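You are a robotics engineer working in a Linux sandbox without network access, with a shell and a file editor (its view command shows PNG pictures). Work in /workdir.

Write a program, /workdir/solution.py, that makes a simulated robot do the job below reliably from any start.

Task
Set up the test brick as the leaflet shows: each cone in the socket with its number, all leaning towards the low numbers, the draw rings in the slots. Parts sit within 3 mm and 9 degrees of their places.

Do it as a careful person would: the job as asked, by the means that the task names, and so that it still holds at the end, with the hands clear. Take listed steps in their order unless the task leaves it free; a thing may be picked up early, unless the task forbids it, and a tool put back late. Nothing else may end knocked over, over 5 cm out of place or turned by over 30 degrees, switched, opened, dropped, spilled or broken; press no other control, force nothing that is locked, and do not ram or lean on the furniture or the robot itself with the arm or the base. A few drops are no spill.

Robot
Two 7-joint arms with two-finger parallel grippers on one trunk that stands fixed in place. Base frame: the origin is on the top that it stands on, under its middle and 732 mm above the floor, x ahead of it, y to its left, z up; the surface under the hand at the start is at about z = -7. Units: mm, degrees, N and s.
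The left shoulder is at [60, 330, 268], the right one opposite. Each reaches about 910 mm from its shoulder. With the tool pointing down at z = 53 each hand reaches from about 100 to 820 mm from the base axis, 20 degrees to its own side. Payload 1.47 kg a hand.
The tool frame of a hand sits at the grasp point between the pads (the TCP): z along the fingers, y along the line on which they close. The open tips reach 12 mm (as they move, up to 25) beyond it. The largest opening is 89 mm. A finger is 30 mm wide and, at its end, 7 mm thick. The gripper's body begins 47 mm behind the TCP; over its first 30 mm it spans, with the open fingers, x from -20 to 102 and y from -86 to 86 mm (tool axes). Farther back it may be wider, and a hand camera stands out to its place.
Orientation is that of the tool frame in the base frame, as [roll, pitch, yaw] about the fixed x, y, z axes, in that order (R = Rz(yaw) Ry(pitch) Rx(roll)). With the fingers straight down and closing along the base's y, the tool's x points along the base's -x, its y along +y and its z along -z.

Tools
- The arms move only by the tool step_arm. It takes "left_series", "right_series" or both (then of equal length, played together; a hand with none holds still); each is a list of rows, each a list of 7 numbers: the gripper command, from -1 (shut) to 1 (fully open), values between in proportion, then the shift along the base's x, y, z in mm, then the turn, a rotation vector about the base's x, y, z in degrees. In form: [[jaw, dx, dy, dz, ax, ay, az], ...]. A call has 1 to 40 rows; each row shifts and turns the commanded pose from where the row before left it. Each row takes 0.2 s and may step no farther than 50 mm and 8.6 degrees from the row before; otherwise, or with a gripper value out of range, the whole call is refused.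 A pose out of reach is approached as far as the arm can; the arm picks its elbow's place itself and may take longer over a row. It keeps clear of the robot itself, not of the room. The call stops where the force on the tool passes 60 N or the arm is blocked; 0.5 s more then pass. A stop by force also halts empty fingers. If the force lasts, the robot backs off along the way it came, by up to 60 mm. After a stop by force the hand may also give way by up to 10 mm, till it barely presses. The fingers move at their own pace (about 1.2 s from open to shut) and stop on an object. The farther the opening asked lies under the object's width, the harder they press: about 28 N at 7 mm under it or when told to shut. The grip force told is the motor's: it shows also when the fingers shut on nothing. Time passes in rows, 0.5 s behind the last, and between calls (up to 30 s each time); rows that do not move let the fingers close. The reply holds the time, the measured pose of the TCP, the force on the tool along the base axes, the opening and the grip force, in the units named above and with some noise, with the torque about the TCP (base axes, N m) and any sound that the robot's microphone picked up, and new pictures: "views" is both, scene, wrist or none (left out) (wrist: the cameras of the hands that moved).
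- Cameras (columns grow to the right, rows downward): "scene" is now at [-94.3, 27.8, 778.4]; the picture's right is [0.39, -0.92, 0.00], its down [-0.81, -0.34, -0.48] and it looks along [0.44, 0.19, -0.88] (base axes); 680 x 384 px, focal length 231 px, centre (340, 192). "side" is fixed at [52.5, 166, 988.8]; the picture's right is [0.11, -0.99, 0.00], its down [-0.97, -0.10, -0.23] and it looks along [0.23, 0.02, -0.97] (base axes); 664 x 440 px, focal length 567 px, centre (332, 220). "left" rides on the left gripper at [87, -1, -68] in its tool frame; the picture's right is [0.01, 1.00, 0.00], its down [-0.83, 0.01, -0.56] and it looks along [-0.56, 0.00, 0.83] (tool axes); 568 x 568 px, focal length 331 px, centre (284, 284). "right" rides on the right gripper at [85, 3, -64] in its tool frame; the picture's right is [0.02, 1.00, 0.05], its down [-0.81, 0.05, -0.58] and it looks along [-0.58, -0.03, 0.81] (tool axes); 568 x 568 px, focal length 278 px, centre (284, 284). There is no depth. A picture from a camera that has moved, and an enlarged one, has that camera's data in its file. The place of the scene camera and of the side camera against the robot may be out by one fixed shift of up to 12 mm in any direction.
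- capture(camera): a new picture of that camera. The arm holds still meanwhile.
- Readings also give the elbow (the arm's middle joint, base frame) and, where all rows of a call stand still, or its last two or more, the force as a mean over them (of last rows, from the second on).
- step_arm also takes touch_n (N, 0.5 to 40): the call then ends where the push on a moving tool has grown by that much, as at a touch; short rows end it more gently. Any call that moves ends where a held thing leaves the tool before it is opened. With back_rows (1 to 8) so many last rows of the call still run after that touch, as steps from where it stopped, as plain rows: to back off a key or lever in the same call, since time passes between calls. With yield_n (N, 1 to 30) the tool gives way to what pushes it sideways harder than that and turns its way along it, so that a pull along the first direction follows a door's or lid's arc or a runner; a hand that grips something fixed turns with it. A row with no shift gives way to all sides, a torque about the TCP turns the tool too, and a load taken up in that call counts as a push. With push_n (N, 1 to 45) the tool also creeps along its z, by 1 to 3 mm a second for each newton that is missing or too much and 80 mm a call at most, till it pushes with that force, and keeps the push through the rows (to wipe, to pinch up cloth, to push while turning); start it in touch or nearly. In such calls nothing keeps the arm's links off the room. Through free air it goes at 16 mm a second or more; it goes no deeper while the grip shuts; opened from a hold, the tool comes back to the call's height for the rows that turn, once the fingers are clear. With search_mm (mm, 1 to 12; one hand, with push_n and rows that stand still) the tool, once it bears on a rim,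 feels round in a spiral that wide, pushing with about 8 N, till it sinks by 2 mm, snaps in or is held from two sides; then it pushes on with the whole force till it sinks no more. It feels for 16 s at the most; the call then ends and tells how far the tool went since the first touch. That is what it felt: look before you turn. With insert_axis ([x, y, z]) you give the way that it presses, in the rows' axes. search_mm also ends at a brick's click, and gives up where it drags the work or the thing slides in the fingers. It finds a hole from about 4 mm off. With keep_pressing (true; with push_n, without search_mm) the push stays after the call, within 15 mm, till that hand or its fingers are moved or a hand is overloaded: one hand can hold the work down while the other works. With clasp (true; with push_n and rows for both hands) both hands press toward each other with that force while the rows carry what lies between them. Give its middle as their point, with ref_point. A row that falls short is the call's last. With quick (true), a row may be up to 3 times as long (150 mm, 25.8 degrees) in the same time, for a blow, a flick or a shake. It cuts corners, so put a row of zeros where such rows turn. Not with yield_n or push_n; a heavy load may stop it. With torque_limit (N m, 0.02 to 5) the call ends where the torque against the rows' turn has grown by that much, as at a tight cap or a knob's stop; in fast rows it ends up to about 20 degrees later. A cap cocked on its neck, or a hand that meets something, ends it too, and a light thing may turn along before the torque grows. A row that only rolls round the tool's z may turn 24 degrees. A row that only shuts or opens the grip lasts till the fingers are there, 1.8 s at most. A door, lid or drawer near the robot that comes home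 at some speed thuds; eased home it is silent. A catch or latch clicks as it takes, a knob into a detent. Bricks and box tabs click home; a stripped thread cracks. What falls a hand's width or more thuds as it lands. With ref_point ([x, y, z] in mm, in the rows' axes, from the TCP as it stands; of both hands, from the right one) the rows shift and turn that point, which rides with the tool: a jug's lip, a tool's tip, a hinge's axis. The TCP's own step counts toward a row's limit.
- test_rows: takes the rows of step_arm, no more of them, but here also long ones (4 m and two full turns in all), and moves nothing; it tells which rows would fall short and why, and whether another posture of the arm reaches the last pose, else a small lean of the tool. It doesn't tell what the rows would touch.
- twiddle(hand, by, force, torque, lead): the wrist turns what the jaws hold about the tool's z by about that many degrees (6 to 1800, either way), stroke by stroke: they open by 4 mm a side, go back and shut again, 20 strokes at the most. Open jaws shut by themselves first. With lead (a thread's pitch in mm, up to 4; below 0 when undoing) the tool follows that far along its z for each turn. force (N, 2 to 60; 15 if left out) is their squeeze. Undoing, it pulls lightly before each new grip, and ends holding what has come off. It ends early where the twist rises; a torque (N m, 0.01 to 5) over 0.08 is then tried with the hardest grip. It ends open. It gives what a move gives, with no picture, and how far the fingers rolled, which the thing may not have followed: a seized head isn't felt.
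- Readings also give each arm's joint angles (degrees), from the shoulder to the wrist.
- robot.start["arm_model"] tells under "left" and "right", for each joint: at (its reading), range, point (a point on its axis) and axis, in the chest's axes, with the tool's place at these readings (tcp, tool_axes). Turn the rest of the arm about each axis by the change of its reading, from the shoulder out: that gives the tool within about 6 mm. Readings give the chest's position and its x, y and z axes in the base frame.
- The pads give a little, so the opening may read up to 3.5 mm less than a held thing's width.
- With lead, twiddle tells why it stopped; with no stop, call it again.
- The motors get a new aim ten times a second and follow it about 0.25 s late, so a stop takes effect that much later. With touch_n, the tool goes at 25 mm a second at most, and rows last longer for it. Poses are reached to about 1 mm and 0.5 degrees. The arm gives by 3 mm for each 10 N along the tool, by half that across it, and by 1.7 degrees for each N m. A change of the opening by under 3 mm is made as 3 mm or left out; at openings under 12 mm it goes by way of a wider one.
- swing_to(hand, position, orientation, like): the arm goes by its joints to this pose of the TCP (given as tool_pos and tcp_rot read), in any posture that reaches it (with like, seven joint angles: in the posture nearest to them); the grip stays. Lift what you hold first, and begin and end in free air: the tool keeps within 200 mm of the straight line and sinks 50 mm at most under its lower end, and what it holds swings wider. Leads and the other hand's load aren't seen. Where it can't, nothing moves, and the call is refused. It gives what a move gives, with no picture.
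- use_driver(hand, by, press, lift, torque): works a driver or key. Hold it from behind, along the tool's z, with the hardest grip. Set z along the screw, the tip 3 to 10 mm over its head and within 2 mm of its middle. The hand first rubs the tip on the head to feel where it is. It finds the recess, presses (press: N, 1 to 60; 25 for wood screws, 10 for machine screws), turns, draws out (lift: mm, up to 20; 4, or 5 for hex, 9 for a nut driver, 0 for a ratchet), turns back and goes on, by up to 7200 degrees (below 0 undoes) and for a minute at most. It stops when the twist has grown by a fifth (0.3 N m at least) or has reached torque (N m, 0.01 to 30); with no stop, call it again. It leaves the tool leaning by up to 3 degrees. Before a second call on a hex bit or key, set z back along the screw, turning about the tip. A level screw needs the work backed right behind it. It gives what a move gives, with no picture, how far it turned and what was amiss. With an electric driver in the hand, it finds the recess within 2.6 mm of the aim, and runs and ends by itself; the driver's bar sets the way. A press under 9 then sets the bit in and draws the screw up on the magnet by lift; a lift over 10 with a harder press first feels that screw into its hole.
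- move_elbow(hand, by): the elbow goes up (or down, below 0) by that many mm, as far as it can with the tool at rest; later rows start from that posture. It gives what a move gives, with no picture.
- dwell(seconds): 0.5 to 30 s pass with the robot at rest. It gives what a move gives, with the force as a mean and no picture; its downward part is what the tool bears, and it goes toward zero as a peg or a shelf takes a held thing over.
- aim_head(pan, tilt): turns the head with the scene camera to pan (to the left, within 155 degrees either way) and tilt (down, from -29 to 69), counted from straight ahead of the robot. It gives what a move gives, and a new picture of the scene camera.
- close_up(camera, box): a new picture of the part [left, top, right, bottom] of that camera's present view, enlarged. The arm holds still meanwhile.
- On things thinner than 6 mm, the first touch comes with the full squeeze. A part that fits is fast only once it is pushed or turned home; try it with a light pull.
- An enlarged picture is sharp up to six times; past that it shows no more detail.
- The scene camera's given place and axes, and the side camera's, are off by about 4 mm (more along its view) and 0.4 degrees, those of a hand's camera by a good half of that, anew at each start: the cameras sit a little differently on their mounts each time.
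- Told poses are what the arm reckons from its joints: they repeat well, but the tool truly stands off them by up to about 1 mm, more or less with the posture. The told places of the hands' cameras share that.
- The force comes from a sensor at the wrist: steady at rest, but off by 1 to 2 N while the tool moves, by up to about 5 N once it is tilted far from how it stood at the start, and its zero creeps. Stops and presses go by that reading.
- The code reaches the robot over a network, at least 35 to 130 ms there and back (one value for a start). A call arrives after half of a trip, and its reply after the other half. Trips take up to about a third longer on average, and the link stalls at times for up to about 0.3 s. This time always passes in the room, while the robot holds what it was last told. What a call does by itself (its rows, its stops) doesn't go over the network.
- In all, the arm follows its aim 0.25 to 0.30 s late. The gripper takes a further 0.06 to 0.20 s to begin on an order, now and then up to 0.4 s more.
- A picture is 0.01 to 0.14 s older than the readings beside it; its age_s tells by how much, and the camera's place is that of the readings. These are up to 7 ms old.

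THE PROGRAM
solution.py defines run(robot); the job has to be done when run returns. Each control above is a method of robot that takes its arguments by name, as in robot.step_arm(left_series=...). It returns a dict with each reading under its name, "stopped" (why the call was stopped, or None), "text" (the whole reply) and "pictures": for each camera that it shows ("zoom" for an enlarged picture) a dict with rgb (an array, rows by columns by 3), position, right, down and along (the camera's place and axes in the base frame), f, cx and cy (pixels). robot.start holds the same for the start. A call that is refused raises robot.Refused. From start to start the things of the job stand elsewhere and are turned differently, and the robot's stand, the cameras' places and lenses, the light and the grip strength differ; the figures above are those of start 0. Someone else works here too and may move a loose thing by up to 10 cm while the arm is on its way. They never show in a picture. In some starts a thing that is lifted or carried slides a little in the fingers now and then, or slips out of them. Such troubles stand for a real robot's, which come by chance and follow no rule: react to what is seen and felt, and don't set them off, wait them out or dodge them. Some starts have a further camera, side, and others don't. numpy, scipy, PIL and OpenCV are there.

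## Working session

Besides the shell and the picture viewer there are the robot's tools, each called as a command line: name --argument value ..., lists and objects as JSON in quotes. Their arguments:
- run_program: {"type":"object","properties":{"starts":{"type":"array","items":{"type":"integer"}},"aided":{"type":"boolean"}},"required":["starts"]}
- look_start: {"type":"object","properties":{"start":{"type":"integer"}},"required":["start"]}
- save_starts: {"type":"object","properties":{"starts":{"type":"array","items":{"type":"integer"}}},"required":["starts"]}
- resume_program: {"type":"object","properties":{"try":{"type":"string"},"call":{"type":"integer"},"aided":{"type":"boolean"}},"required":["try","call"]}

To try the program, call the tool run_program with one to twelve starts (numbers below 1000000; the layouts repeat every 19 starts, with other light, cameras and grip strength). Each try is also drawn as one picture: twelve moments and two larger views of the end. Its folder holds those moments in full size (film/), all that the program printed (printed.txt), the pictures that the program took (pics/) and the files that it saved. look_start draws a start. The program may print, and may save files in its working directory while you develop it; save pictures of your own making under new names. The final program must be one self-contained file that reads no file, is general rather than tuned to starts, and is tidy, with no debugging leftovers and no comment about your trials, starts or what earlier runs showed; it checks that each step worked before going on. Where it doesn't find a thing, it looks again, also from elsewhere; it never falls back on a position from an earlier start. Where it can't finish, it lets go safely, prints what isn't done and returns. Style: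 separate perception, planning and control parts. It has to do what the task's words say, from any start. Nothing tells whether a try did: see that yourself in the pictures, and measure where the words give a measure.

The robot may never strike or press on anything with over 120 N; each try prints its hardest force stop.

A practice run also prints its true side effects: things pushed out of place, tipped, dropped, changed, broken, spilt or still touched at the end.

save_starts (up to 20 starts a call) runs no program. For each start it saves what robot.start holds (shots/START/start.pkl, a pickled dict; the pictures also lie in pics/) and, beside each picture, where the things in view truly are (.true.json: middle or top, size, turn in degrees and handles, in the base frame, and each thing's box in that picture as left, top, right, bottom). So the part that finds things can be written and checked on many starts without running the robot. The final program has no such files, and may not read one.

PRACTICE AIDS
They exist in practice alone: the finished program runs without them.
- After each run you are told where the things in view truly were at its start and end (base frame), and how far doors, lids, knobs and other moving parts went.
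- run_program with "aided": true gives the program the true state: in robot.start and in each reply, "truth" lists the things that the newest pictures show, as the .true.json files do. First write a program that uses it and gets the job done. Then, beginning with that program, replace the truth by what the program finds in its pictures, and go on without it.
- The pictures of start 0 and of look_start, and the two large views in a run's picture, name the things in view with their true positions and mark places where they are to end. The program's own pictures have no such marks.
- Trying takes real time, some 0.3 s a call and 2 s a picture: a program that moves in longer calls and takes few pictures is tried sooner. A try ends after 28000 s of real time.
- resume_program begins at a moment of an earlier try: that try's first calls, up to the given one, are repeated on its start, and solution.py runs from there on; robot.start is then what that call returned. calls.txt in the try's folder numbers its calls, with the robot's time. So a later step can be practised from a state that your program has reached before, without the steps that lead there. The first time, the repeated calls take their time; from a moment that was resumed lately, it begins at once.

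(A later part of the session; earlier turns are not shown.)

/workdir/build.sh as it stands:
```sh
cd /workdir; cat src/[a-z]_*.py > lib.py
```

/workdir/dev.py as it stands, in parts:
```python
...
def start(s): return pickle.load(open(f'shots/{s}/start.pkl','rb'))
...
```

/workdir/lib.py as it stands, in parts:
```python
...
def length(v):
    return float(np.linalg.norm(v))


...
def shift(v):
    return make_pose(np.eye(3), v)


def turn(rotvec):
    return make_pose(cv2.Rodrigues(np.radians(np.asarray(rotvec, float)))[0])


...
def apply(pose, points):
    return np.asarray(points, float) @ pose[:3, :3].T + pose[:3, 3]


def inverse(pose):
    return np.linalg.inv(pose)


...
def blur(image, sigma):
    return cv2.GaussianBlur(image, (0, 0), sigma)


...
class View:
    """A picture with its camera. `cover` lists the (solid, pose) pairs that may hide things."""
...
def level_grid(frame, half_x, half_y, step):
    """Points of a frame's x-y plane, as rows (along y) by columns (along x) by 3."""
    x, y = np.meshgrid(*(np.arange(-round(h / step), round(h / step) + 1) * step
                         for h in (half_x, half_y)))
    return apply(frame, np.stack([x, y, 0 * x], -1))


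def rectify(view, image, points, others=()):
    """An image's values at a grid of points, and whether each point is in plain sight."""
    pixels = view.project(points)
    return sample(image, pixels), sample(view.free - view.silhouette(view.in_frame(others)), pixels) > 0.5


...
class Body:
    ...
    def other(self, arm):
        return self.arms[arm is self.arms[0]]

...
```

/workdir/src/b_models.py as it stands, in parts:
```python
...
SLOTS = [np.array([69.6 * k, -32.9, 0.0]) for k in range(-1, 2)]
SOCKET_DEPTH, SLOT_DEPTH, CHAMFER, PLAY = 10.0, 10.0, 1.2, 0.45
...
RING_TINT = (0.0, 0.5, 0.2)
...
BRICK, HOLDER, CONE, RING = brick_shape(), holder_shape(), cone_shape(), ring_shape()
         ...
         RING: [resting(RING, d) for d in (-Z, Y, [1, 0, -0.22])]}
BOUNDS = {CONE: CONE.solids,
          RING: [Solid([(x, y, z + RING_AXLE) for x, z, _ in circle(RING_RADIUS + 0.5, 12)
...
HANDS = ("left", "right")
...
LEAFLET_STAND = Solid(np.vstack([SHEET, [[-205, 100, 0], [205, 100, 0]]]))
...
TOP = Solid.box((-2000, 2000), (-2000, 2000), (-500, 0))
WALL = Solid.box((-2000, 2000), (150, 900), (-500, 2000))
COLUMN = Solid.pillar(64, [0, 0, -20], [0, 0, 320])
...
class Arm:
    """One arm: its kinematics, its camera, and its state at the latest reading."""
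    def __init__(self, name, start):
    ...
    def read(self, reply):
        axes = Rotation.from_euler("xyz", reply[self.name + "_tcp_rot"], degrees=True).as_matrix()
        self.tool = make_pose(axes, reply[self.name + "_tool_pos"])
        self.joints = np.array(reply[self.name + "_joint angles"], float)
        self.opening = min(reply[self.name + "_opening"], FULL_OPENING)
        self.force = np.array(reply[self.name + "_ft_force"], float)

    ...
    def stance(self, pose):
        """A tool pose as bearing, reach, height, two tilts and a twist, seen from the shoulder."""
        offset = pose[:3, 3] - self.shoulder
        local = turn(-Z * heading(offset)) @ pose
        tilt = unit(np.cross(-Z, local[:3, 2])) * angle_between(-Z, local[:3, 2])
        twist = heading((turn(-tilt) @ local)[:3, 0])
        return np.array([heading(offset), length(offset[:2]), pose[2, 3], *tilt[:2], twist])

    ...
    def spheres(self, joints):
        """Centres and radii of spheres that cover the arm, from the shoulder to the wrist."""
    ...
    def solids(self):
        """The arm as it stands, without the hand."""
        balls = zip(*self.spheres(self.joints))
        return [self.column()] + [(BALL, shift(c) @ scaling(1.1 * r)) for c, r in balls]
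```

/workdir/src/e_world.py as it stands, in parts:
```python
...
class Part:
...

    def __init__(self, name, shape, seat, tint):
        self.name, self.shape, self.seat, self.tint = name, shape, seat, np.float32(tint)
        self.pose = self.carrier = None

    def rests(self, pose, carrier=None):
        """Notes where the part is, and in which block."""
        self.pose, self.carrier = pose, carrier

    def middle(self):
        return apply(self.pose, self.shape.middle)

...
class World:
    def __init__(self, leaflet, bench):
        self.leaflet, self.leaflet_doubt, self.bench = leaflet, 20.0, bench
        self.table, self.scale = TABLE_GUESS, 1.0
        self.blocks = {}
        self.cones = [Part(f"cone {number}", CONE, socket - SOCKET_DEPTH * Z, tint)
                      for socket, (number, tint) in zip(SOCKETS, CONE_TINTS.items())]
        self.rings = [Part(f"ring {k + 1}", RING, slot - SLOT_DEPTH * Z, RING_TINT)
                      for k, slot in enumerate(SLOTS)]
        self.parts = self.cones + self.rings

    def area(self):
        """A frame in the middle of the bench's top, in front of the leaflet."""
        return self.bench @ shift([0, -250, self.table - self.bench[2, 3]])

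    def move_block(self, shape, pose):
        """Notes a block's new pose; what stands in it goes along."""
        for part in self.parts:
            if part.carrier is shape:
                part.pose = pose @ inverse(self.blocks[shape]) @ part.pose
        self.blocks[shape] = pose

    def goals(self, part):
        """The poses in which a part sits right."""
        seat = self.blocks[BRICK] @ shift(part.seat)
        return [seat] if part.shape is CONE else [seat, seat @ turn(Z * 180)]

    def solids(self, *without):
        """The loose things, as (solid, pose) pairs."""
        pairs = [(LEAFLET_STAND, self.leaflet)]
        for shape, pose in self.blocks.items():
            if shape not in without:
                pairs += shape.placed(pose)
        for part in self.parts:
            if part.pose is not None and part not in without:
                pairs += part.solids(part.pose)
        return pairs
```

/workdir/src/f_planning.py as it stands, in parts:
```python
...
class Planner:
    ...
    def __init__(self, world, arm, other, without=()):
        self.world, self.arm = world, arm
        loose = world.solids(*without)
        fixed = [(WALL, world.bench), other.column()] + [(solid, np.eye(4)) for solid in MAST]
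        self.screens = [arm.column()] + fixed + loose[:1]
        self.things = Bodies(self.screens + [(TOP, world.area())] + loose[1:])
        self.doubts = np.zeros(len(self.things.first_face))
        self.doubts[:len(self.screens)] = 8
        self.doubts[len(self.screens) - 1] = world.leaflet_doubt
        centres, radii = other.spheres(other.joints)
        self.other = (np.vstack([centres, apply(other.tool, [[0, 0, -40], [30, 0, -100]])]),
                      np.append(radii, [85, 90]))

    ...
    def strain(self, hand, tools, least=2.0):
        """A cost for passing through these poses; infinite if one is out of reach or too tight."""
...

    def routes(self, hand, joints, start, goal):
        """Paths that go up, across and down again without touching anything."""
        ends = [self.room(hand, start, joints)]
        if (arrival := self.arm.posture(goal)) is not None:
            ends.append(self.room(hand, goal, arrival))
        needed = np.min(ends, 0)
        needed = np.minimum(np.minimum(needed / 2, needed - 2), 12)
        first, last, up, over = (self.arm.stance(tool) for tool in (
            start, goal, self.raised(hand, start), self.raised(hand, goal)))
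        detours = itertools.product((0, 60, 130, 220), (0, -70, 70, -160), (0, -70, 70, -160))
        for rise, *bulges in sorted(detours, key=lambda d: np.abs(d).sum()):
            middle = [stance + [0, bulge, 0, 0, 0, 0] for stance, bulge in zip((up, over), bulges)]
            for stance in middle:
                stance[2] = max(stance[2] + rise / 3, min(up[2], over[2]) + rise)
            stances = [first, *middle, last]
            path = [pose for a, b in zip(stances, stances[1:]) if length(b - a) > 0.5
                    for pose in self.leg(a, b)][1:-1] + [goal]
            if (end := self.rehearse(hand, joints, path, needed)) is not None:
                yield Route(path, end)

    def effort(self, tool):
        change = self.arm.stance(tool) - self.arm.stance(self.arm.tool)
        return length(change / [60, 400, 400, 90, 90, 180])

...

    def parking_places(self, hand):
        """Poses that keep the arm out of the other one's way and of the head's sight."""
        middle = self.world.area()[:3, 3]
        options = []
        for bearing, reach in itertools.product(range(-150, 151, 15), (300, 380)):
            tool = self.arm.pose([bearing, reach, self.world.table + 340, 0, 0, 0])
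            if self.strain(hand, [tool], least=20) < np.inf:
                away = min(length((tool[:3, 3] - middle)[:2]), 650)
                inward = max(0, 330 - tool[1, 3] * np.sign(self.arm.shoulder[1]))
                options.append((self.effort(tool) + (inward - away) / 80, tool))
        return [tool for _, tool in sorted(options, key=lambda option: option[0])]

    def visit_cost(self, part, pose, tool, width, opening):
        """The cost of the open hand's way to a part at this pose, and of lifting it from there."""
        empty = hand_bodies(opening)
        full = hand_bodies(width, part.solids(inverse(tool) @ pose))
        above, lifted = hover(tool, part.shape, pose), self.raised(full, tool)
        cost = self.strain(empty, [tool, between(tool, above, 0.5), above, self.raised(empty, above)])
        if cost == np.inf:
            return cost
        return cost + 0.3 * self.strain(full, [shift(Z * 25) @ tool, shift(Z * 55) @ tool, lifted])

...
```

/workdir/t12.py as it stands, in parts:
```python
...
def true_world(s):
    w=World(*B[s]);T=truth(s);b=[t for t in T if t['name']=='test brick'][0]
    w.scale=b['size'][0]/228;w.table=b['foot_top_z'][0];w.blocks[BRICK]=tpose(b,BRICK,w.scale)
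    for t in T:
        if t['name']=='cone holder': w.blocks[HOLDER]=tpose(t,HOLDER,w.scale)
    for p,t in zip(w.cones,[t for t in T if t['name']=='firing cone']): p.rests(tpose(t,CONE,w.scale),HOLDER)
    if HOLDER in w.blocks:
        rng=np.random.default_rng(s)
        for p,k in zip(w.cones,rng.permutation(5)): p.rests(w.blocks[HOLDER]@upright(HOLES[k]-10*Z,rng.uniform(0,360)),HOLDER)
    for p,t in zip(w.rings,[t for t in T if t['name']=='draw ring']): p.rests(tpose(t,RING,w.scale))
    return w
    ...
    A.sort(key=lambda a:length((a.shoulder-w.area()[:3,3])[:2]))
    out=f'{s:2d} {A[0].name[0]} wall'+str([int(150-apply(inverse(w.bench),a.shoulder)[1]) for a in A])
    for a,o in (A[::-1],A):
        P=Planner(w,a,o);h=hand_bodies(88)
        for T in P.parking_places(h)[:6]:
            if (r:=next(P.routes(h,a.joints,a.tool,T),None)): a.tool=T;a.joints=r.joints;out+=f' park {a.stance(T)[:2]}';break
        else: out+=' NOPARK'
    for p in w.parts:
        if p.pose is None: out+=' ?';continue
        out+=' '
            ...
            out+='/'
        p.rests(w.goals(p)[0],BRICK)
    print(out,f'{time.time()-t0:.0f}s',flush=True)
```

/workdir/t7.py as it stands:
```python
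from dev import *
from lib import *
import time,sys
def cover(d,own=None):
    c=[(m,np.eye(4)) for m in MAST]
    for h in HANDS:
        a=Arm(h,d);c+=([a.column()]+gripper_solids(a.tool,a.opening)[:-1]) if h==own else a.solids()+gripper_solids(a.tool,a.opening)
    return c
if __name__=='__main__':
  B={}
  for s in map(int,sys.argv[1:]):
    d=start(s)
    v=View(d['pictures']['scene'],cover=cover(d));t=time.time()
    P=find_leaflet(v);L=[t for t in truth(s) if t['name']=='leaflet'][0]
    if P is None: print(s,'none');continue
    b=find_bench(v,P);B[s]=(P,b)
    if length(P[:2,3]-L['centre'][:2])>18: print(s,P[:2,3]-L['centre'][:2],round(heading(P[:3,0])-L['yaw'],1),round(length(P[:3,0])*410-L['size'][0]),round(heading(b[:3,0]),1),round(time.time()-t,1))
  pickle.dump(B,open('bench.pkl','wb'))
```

View /workdir/v/m.png

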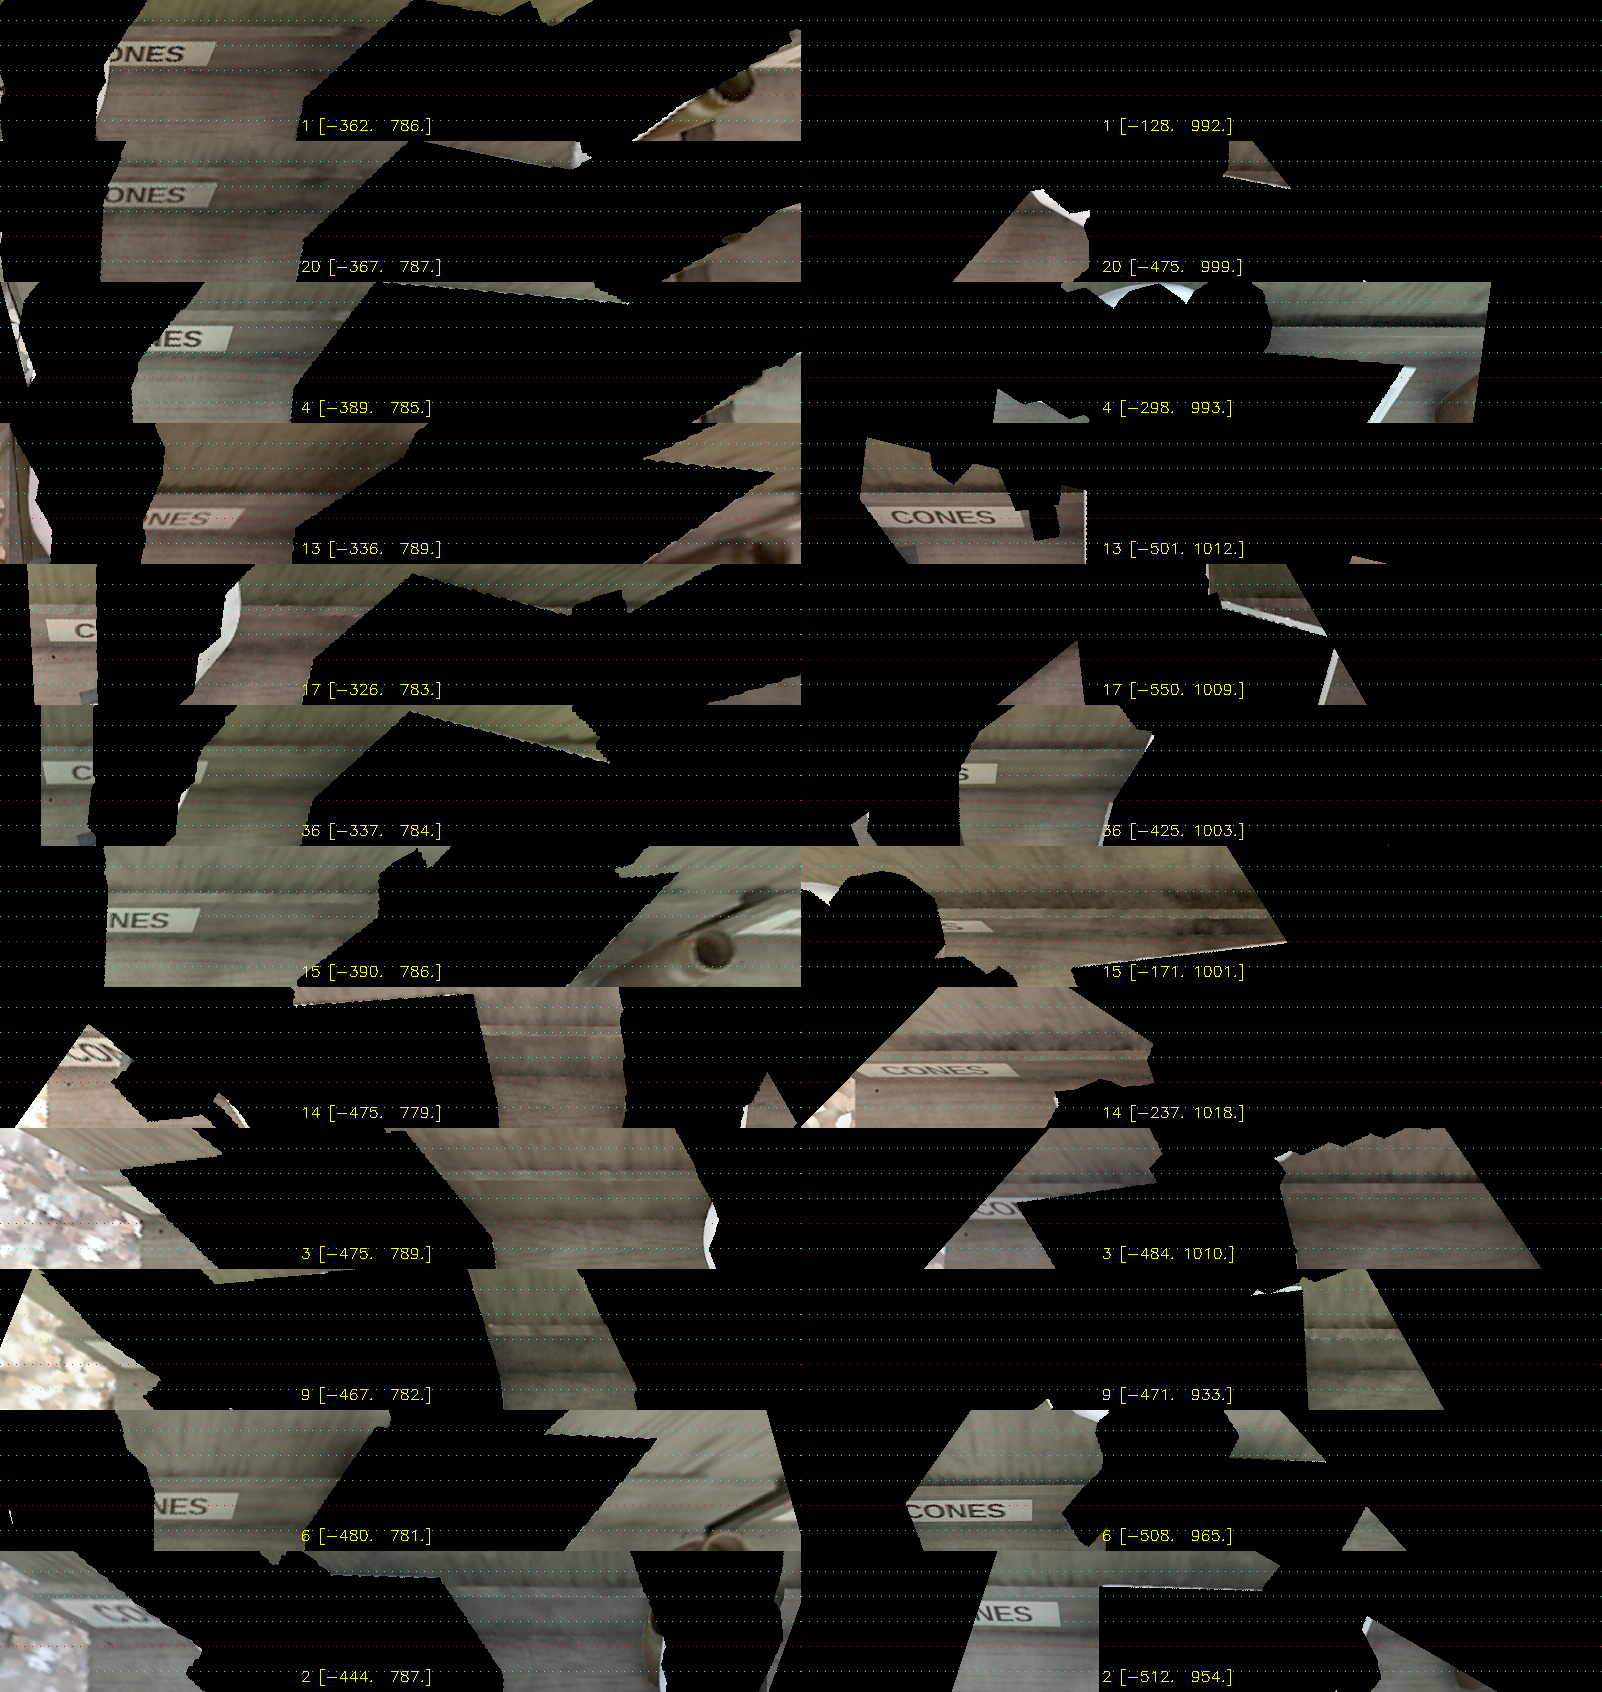

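```bash
cd /workdir && cat > t13.py <<'E'
from t7 import *
B=pickle.load(open('bench.pkl','rb'))
for s in (13,15,3,9,6,2,36,32,25,22,34):
    d=start(s);V=[View(d['pictures'][cam],cover=cover(d)) for cam in('scene','side')];sc=[]
    ys=range(100,420,5)
    for y in ys:
        g=level_grid(B[s][1]@shift([0,y,280])@turn(X*90),700,190,3);I=[]
        for v in V:
            im,seen=rectify(v,v.tones[...,0],g,[(LEAFLET_STAND,B[s][0])]);I.append((np.clip(blur(im,1.5)-blur(im,6),-.05,.05),cv2.erode(np.uint8(seen),np.ones((15,15)))))
        m=(I[0][1]*I[1][1])>0
        sc.append(np.corrcoef(I[0][0][m],I[1][0][m])[0,1] if m.sum()>1000 else 0)
    rear=apply(inverse(B[s][1])@B[s][0],LEAFLET_STAND.corners)[:,1].max()
    arm=max((apply(inverse(B[s][1]),c)[:,1]+r).max() for c,r in [Arm(h,d).spheres(Arm(h,d).joints) for h in HANDS])
    print(s,ys[int(np.argmax(sc))],round(max(sc),2),'rear',round(rear),'arm',round(arm))
E
python3 t13.py
```

```text
13 105 0.92 rear 130 arm 154
15 240 0.83 rear 117 arm 118
3 155 0.53 rear 122 arm 71
9 140 0.13 rear 124 arm 35
6 185 0.7 rear 102 arm 53
2 225 0.75 rear 104 arm 65
36 210 0.86 rear 149 arm 143
32 100 0 rear 129 arm 151
25 115 0.24 rear 102 arm 113
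22 100 0 rear 122 arm 45
34 150 0.52 rear 118 arm 121
```

```bash
cd /workdir && python3 - <<'E'
s=open('src/f_planning.py').read()
a=s.index("    def parking_places(self");b=s.index("    def visit_cost(self")
s=s[:a]+'''    def parking_places(self, hand):
        """Poses that keep the arm away from where the other one may work, the best first."""
        busy = np.vstack([np.linspace(spot + 380 * Z, end, 5) for spot in self.world.spots()
                          for end in (spot + 100 * Z, self.other_shoulder + 250 * Z)])
        twist = self.arm.stance(self.arm.tool)[5].clip(-150, 150)
        options = []
        for bearing, reach, height, twist in itertools.product(
                range(-150, 151, 15), (300, 400, 500), (330, 450), (0, twist)):
            tool = self.arm.pose([bearing, reach, height, 0, 0, twist])
            away = min(np.linalg.norm(busy - tool[:3, 3] - 80 * Z, axis=1).min(), 330)
            options.append((self.effort(tool) - away / 25, tool))
        for _, tool in sorted(options, key=lambda option: option[0]):
            if self.strain(hand, [tool], least=5) < np.inf:
                yield tool

'''+s[b:]
s=s.replace("(WALL, world.bench)","(WALL, world.wall)").replace("self.world, self.arm = world, arm","self.world, self.arm, self.other_shoulder = world, arm, other.shoulder")
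open('src/f_planning.py','w').write(s)
s=open('src/b_models.py').read()
s=s.replace("(150, 900)","(0, 900)")
open('src/b_models.py','w').write(s)
s=open('src/e_world.py').read()
s=s.replace("def __init__(self, leaflet, bench):","def __init__(self, leaflet, bench, arms):")
s=s.replace('''        self.table, self.scale =''','''        depths = [apply(inverse(bench) @ leaflet, LEAFLET_STAND.corners)[:, 1] + LEDGE]
        for centres, radii in (arm.spheres(arm.joints) for arm in arms):
            depths.append(apply(inverse(bench), centres)[:, 1] + radii + 15)
        self.wall = bench @ shift(Y * np.concatenate(depths).max())
        self.table, self.scale =''')
s=s.replace('''    def move_block(''','''    def spots(self):
        """Places where there is work to do."""
        spots = [part.middle() for part in self.parts if part.pose is not None]
        for pose in self.blocks.values():
            spots += list(apply(pose, [-80 * X, 80 * X]))
        return spots + [self.area()[:3, 3]]

    def move_block(''')
open('src/e_world.py','w').write(s)
s=open('src/b_models.py').read()
s=s.replace("WALL = ","LEDGE = 55.0  # The wall is at least this far behind anything that stands on the bench.\nWALL = ")
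open('src/b_models.py','w').write(s)
s=open('t12.py').read()
s=s.replace("P.parking_places(h)[:6]","itertools.islice(P.parking_places(h),8)").replace("World(*B[s])","World(*B[s],[Arm(h,start(s)) for h in HANDS])").replace("int(150-apply(inverse(w.bench)","int(-apply(inverse(w.wall)").replace("stance(T)[:2]","stance(T)[:3]")
open('t12.py','w').write(s)
E
sh build.sh; export OMP_NUM_THREADS=1 OPENBLAS_NUM_THREADS=1; python3 t12.py 1 2 3 4 6 9 13 14 15 16 17 > a.txt & python3 t12.py 20 22 23 28 32 33 34 36 37 > b.txt; wait; cat a.txt b.txt
```

```text
 1 r wall[758, 190] park [-135.  300.  450.] park [-60. 300. 330.] 3.1 3.2 3.7 3.2 3.4 2.8 2.1 2.3 8s
 2 l wall[742, 234] park [ 15. 300. 450.] park [ 45. 400. 330.] 2.5 3.0 2.8 3.1 2.5 4.4 2.7 2.7 4s
 3 l wall[778, 289] park [  0. 300. 450.] park [ 45. 400. 330.] 2.5 3.1 2.8 2.9 2.7 2.8 3.4 4.3 4s
 4 r wall[735, 193] park [-30. 500. 450.] park [-60. 400. 330.] 3.0 3.5 6.3/5.2/ 3.2 3.9 2.4 4.0 2.2 5s
 6 r wall[815, 259] park [-15. 500. 450.] park [-30. 500. 330.] 2.1 3.2 3.5 3.2 3.2 3.5 2.3 2.7 4s
 9 l wall[740, 285] park [ 15. 300. 450.] park [ 60. 400. 330.] 3.2 3.8 3.4 3.0 3.2 6.8/6.4/ 3.2 4.5 5s
13 r wall[815, 164] park [-135.  300.  450.] park [-30. 400. 330.] 2.4 2.9 2.8 3.0 2.6 -/-/ 2.4 5.1/-/ 6s
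14 l wall[733, 296] park [ 15. 300. 450.] park [ 75. 400. 330.] 2.5 3.3 3.4 3.3 3.4 4.2 4.9 4.8 5s
15 r wall[751, 181] NOPARK park [-30. 500. 330.] -/2.5 5.0 12.1/3.0 3.8 3.5 2.8 3.8 2.1 12s
16 l wall[792, 287] park [  0. 300. 450.] park [ 30. 400. 450.] 2.1 3.6 3.3 2.6 3.0 3.7 2.7 3.0 5s
17 r wall[796, 158] park [-15. 300. 450.] park [-30. 300. 450.] 3.6 3.9 3.2 3.2 2.8 2.4 2.2 2.1 4s
20 r wall[756, 186] park [-135.  300.  450.] park [-60. 400. 330.] 2.3 3.5 4.0 3.0 2.9 2.8 2.1 2.3 7s
22 l wall[766, 278] park [  0. 300. 450.] park [ 45. 400. 330.] 2.0 3.3 2.8 2.6 2.6 2.8 3.4 4.3 4s
23 r wall[736, 194] park [-30. 500. 450.] park [-60. 400. 330.] 3.3 2.9 3.1 6.7/5.6/ 3.0 2.4 4.0 2.2 4s
28 l wall[733, 273] park [ 15. 300. 450.] park [ 60. 400. 330.] 3.1 3.4 2.9 2.9 3.1 6.8/-/ 3.2 4.5 5s
32 r wall[817, 168] NOPARK park [-15. 300. 450.] 12.1/2.3 3.0 5.0/2.8 3.1 2.9 -/-/ 7.3/6.2/ 5.1/-/ 8s
33 l wall[715, 282] park [ 15. 300. 450.] park [ 75. 400. 330.] 2.3 3.7 3.4 3.2 3.6 4.2 4.9 4.7 5s
34 r wall[751, 181] NOPARK park [-30. 500. 330.] -/2.6 -/3.8 5.0/2.6 5.5/2.6 3.4 3.2 4.9 2.1 11s
36 r wall[801, 165] park [-15. 300. 450.] park [-30. 300. 450.] 3.7 3.4 3.5 3.2 3.1 2.4 2.2 2.1 6s
37 l wall[780, 409] park [ 15. 500. 330.] park [ 75. 400. 330.] 3.4 3.4 3.0 2.5 2.6 -/4.0 3.0 4.3 5s
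```

```bash
cd /workdir && python3 - <<'E'
s=open('src/e_world.py').read()
s=s.replace("def __init__(self, name, shape, seat, tint):","def __init__(self, name, shape, seats, tint):").replace("self.name, self.shape, self.seat, self.tint = name, shape, seat, np.float32(tint)","self.name, self.shape, self.seats, self.tint = name, shape, seats, np.float32(tint)")
s=s.replace("CONE, socket - SOCKET_DEPTH * Z, tint)","CONE, [socket - SOCKET_DEPTH * Z], tint)")
s=s.replace('''RING, slot - SLOT_DEPTH * Z, RING_TINT)
                      for k, slot in enumerate(SLOTS)]''','''RING, SLOTS - SLOT_DEPTH * Z, RING_TINT)
                      for k in range(len(SLOTS))]''')
a=s.index("    def goals(self");b=s.index("    def solids(self, *without")
s=s[:a]+'''    def goals(self, part):
        """The poses in which a part sits right; a ring may take any free slot, either way round."""
        taken = [other.pose for other in self.parts if other.carrier is BRICK and other is not part]
        seats = [self.blocks[BRICK] @ shift(seat) for seat in part.seats]
        return [seat @ turn(Z * yaw) for seat in seats for yaw in SYMMETRY[part.shape]
                if all(length((seat - pose)[:3, 3]) > 20 for pose in taken)]

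'''+s[b:]
open('src/e_world.py','w').write(s)
s=open('src/b_models.py').read()
s=s.replace("BOUNDS = ","SYMMETRY = {CONE: (0,), RING: (0, 180)}\nBOUNDS = ")
open('src/b_models.py','w').write(s)
s=open('src/f_planning.py').read()
s=s.replace("def routes(self, hand, joints, start, goal):","def routes(self, hand, joints, start, goal, tries=64):").replace("np.abs(d).sum()):","np.abs(d).sum())[:tries]:").replace("away / 25","away / 45")
open('src/f_planning.py','w').write(s)
s=open('t12.py').read()
s=s.replace("P.parking_places(h),8)","P.parking_places(h),60)").replace("a.tool,T),None","a.tool,T,4),None")
s=s.replace("for p in w.parts:\n","for p in w.cones+sorted(w.rings,key=lambda p:0 if p.pose is None else length(p.middle())):\n").replace("p.rests(w.goals(p)[0],BRICK)","p.rests(f[0].goal if f else w.goals(p)[0],BRICK)")
open('t12.py','w').write(s)
E
sh build.sh; export OMP_NUM_THREADS=1 OPENBLAS_NUM_THREADS=1; python3 t12.py 1 4 9 13 15 17 > a.txt & python3 t12.py 20 28 32 34 36 > b.txt; wait; cat a.txt b.txt
```

```text
 1 r wall[758, 190] park [-30. 400. 450.] park [-60. 300. 330.] 3.1 3.2 3.7 3.2 3.4 2.6 2.4 2.1 6s
 4 r wall[735, 193] park [-30. 500. 450.] park [-60. 400. 330.] 3.0 3.5 6.3/5.2/ 3.2 3.9 3.8 2.2 2.3 6s
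 9 l wall[740, 285] park [ 15. 300. 450.] park [ 60. 400. 330.] 3.2 3.8 3.4 3.0 3.2 6.6/4.5 4.8 3.2 6s
13 r wall[815, 164] park [-15. 300. 450.] park [-15. 300. 450.] 2.4 2.9 2.8 3.0 2.6 2.3 4.7 15.6/-/ 5s
15 r wall[751, 181] park [-30. 300. 450.] park [-30. 500. 330.] 3.0 3.8 4.1 3.0 3.3 2.7 2.8 2.3 5s
17 r wall[796, 158] park [-15. 300. 450.] park [-30. 300. 450.] 3.6 3.9 3.2 3.2 2.8 2.0 2.3 2.3 5s
20 r wall[756, 186] park [-30. 400. 450.] park [-60. 400. 330.] 2.3 3.5 4.0 3.0 2.9 2.6 2.4 2.1 6s
28 l wall[733, 273] park [ 15. 300. 450.] park [ 60. 400. 330.] 3.1 3.4 2.9 2.9 3.1 6.6/4.5 4.8 3.2 6s
32 r wall[817, 168] park [-15. 300. 450.] park [-15. 300. 450.] 2.2 3.0 3.2 2.7 2.6 2.3 4.7 15.6/-/ 5s
34 r wall[751, 181] park [-30. 300. 450.] park [-30. 500. 330.] 3.4 4.5 3.1 3.0 3.0 2.7 2.8 2.3 5s
36 r wall[801, 165] park [-15. 500. 450.] park [-30. 300. 450.] 3.7 3.4 3.5 3.2 3.1 2.0 2.3 2.3 5s
```

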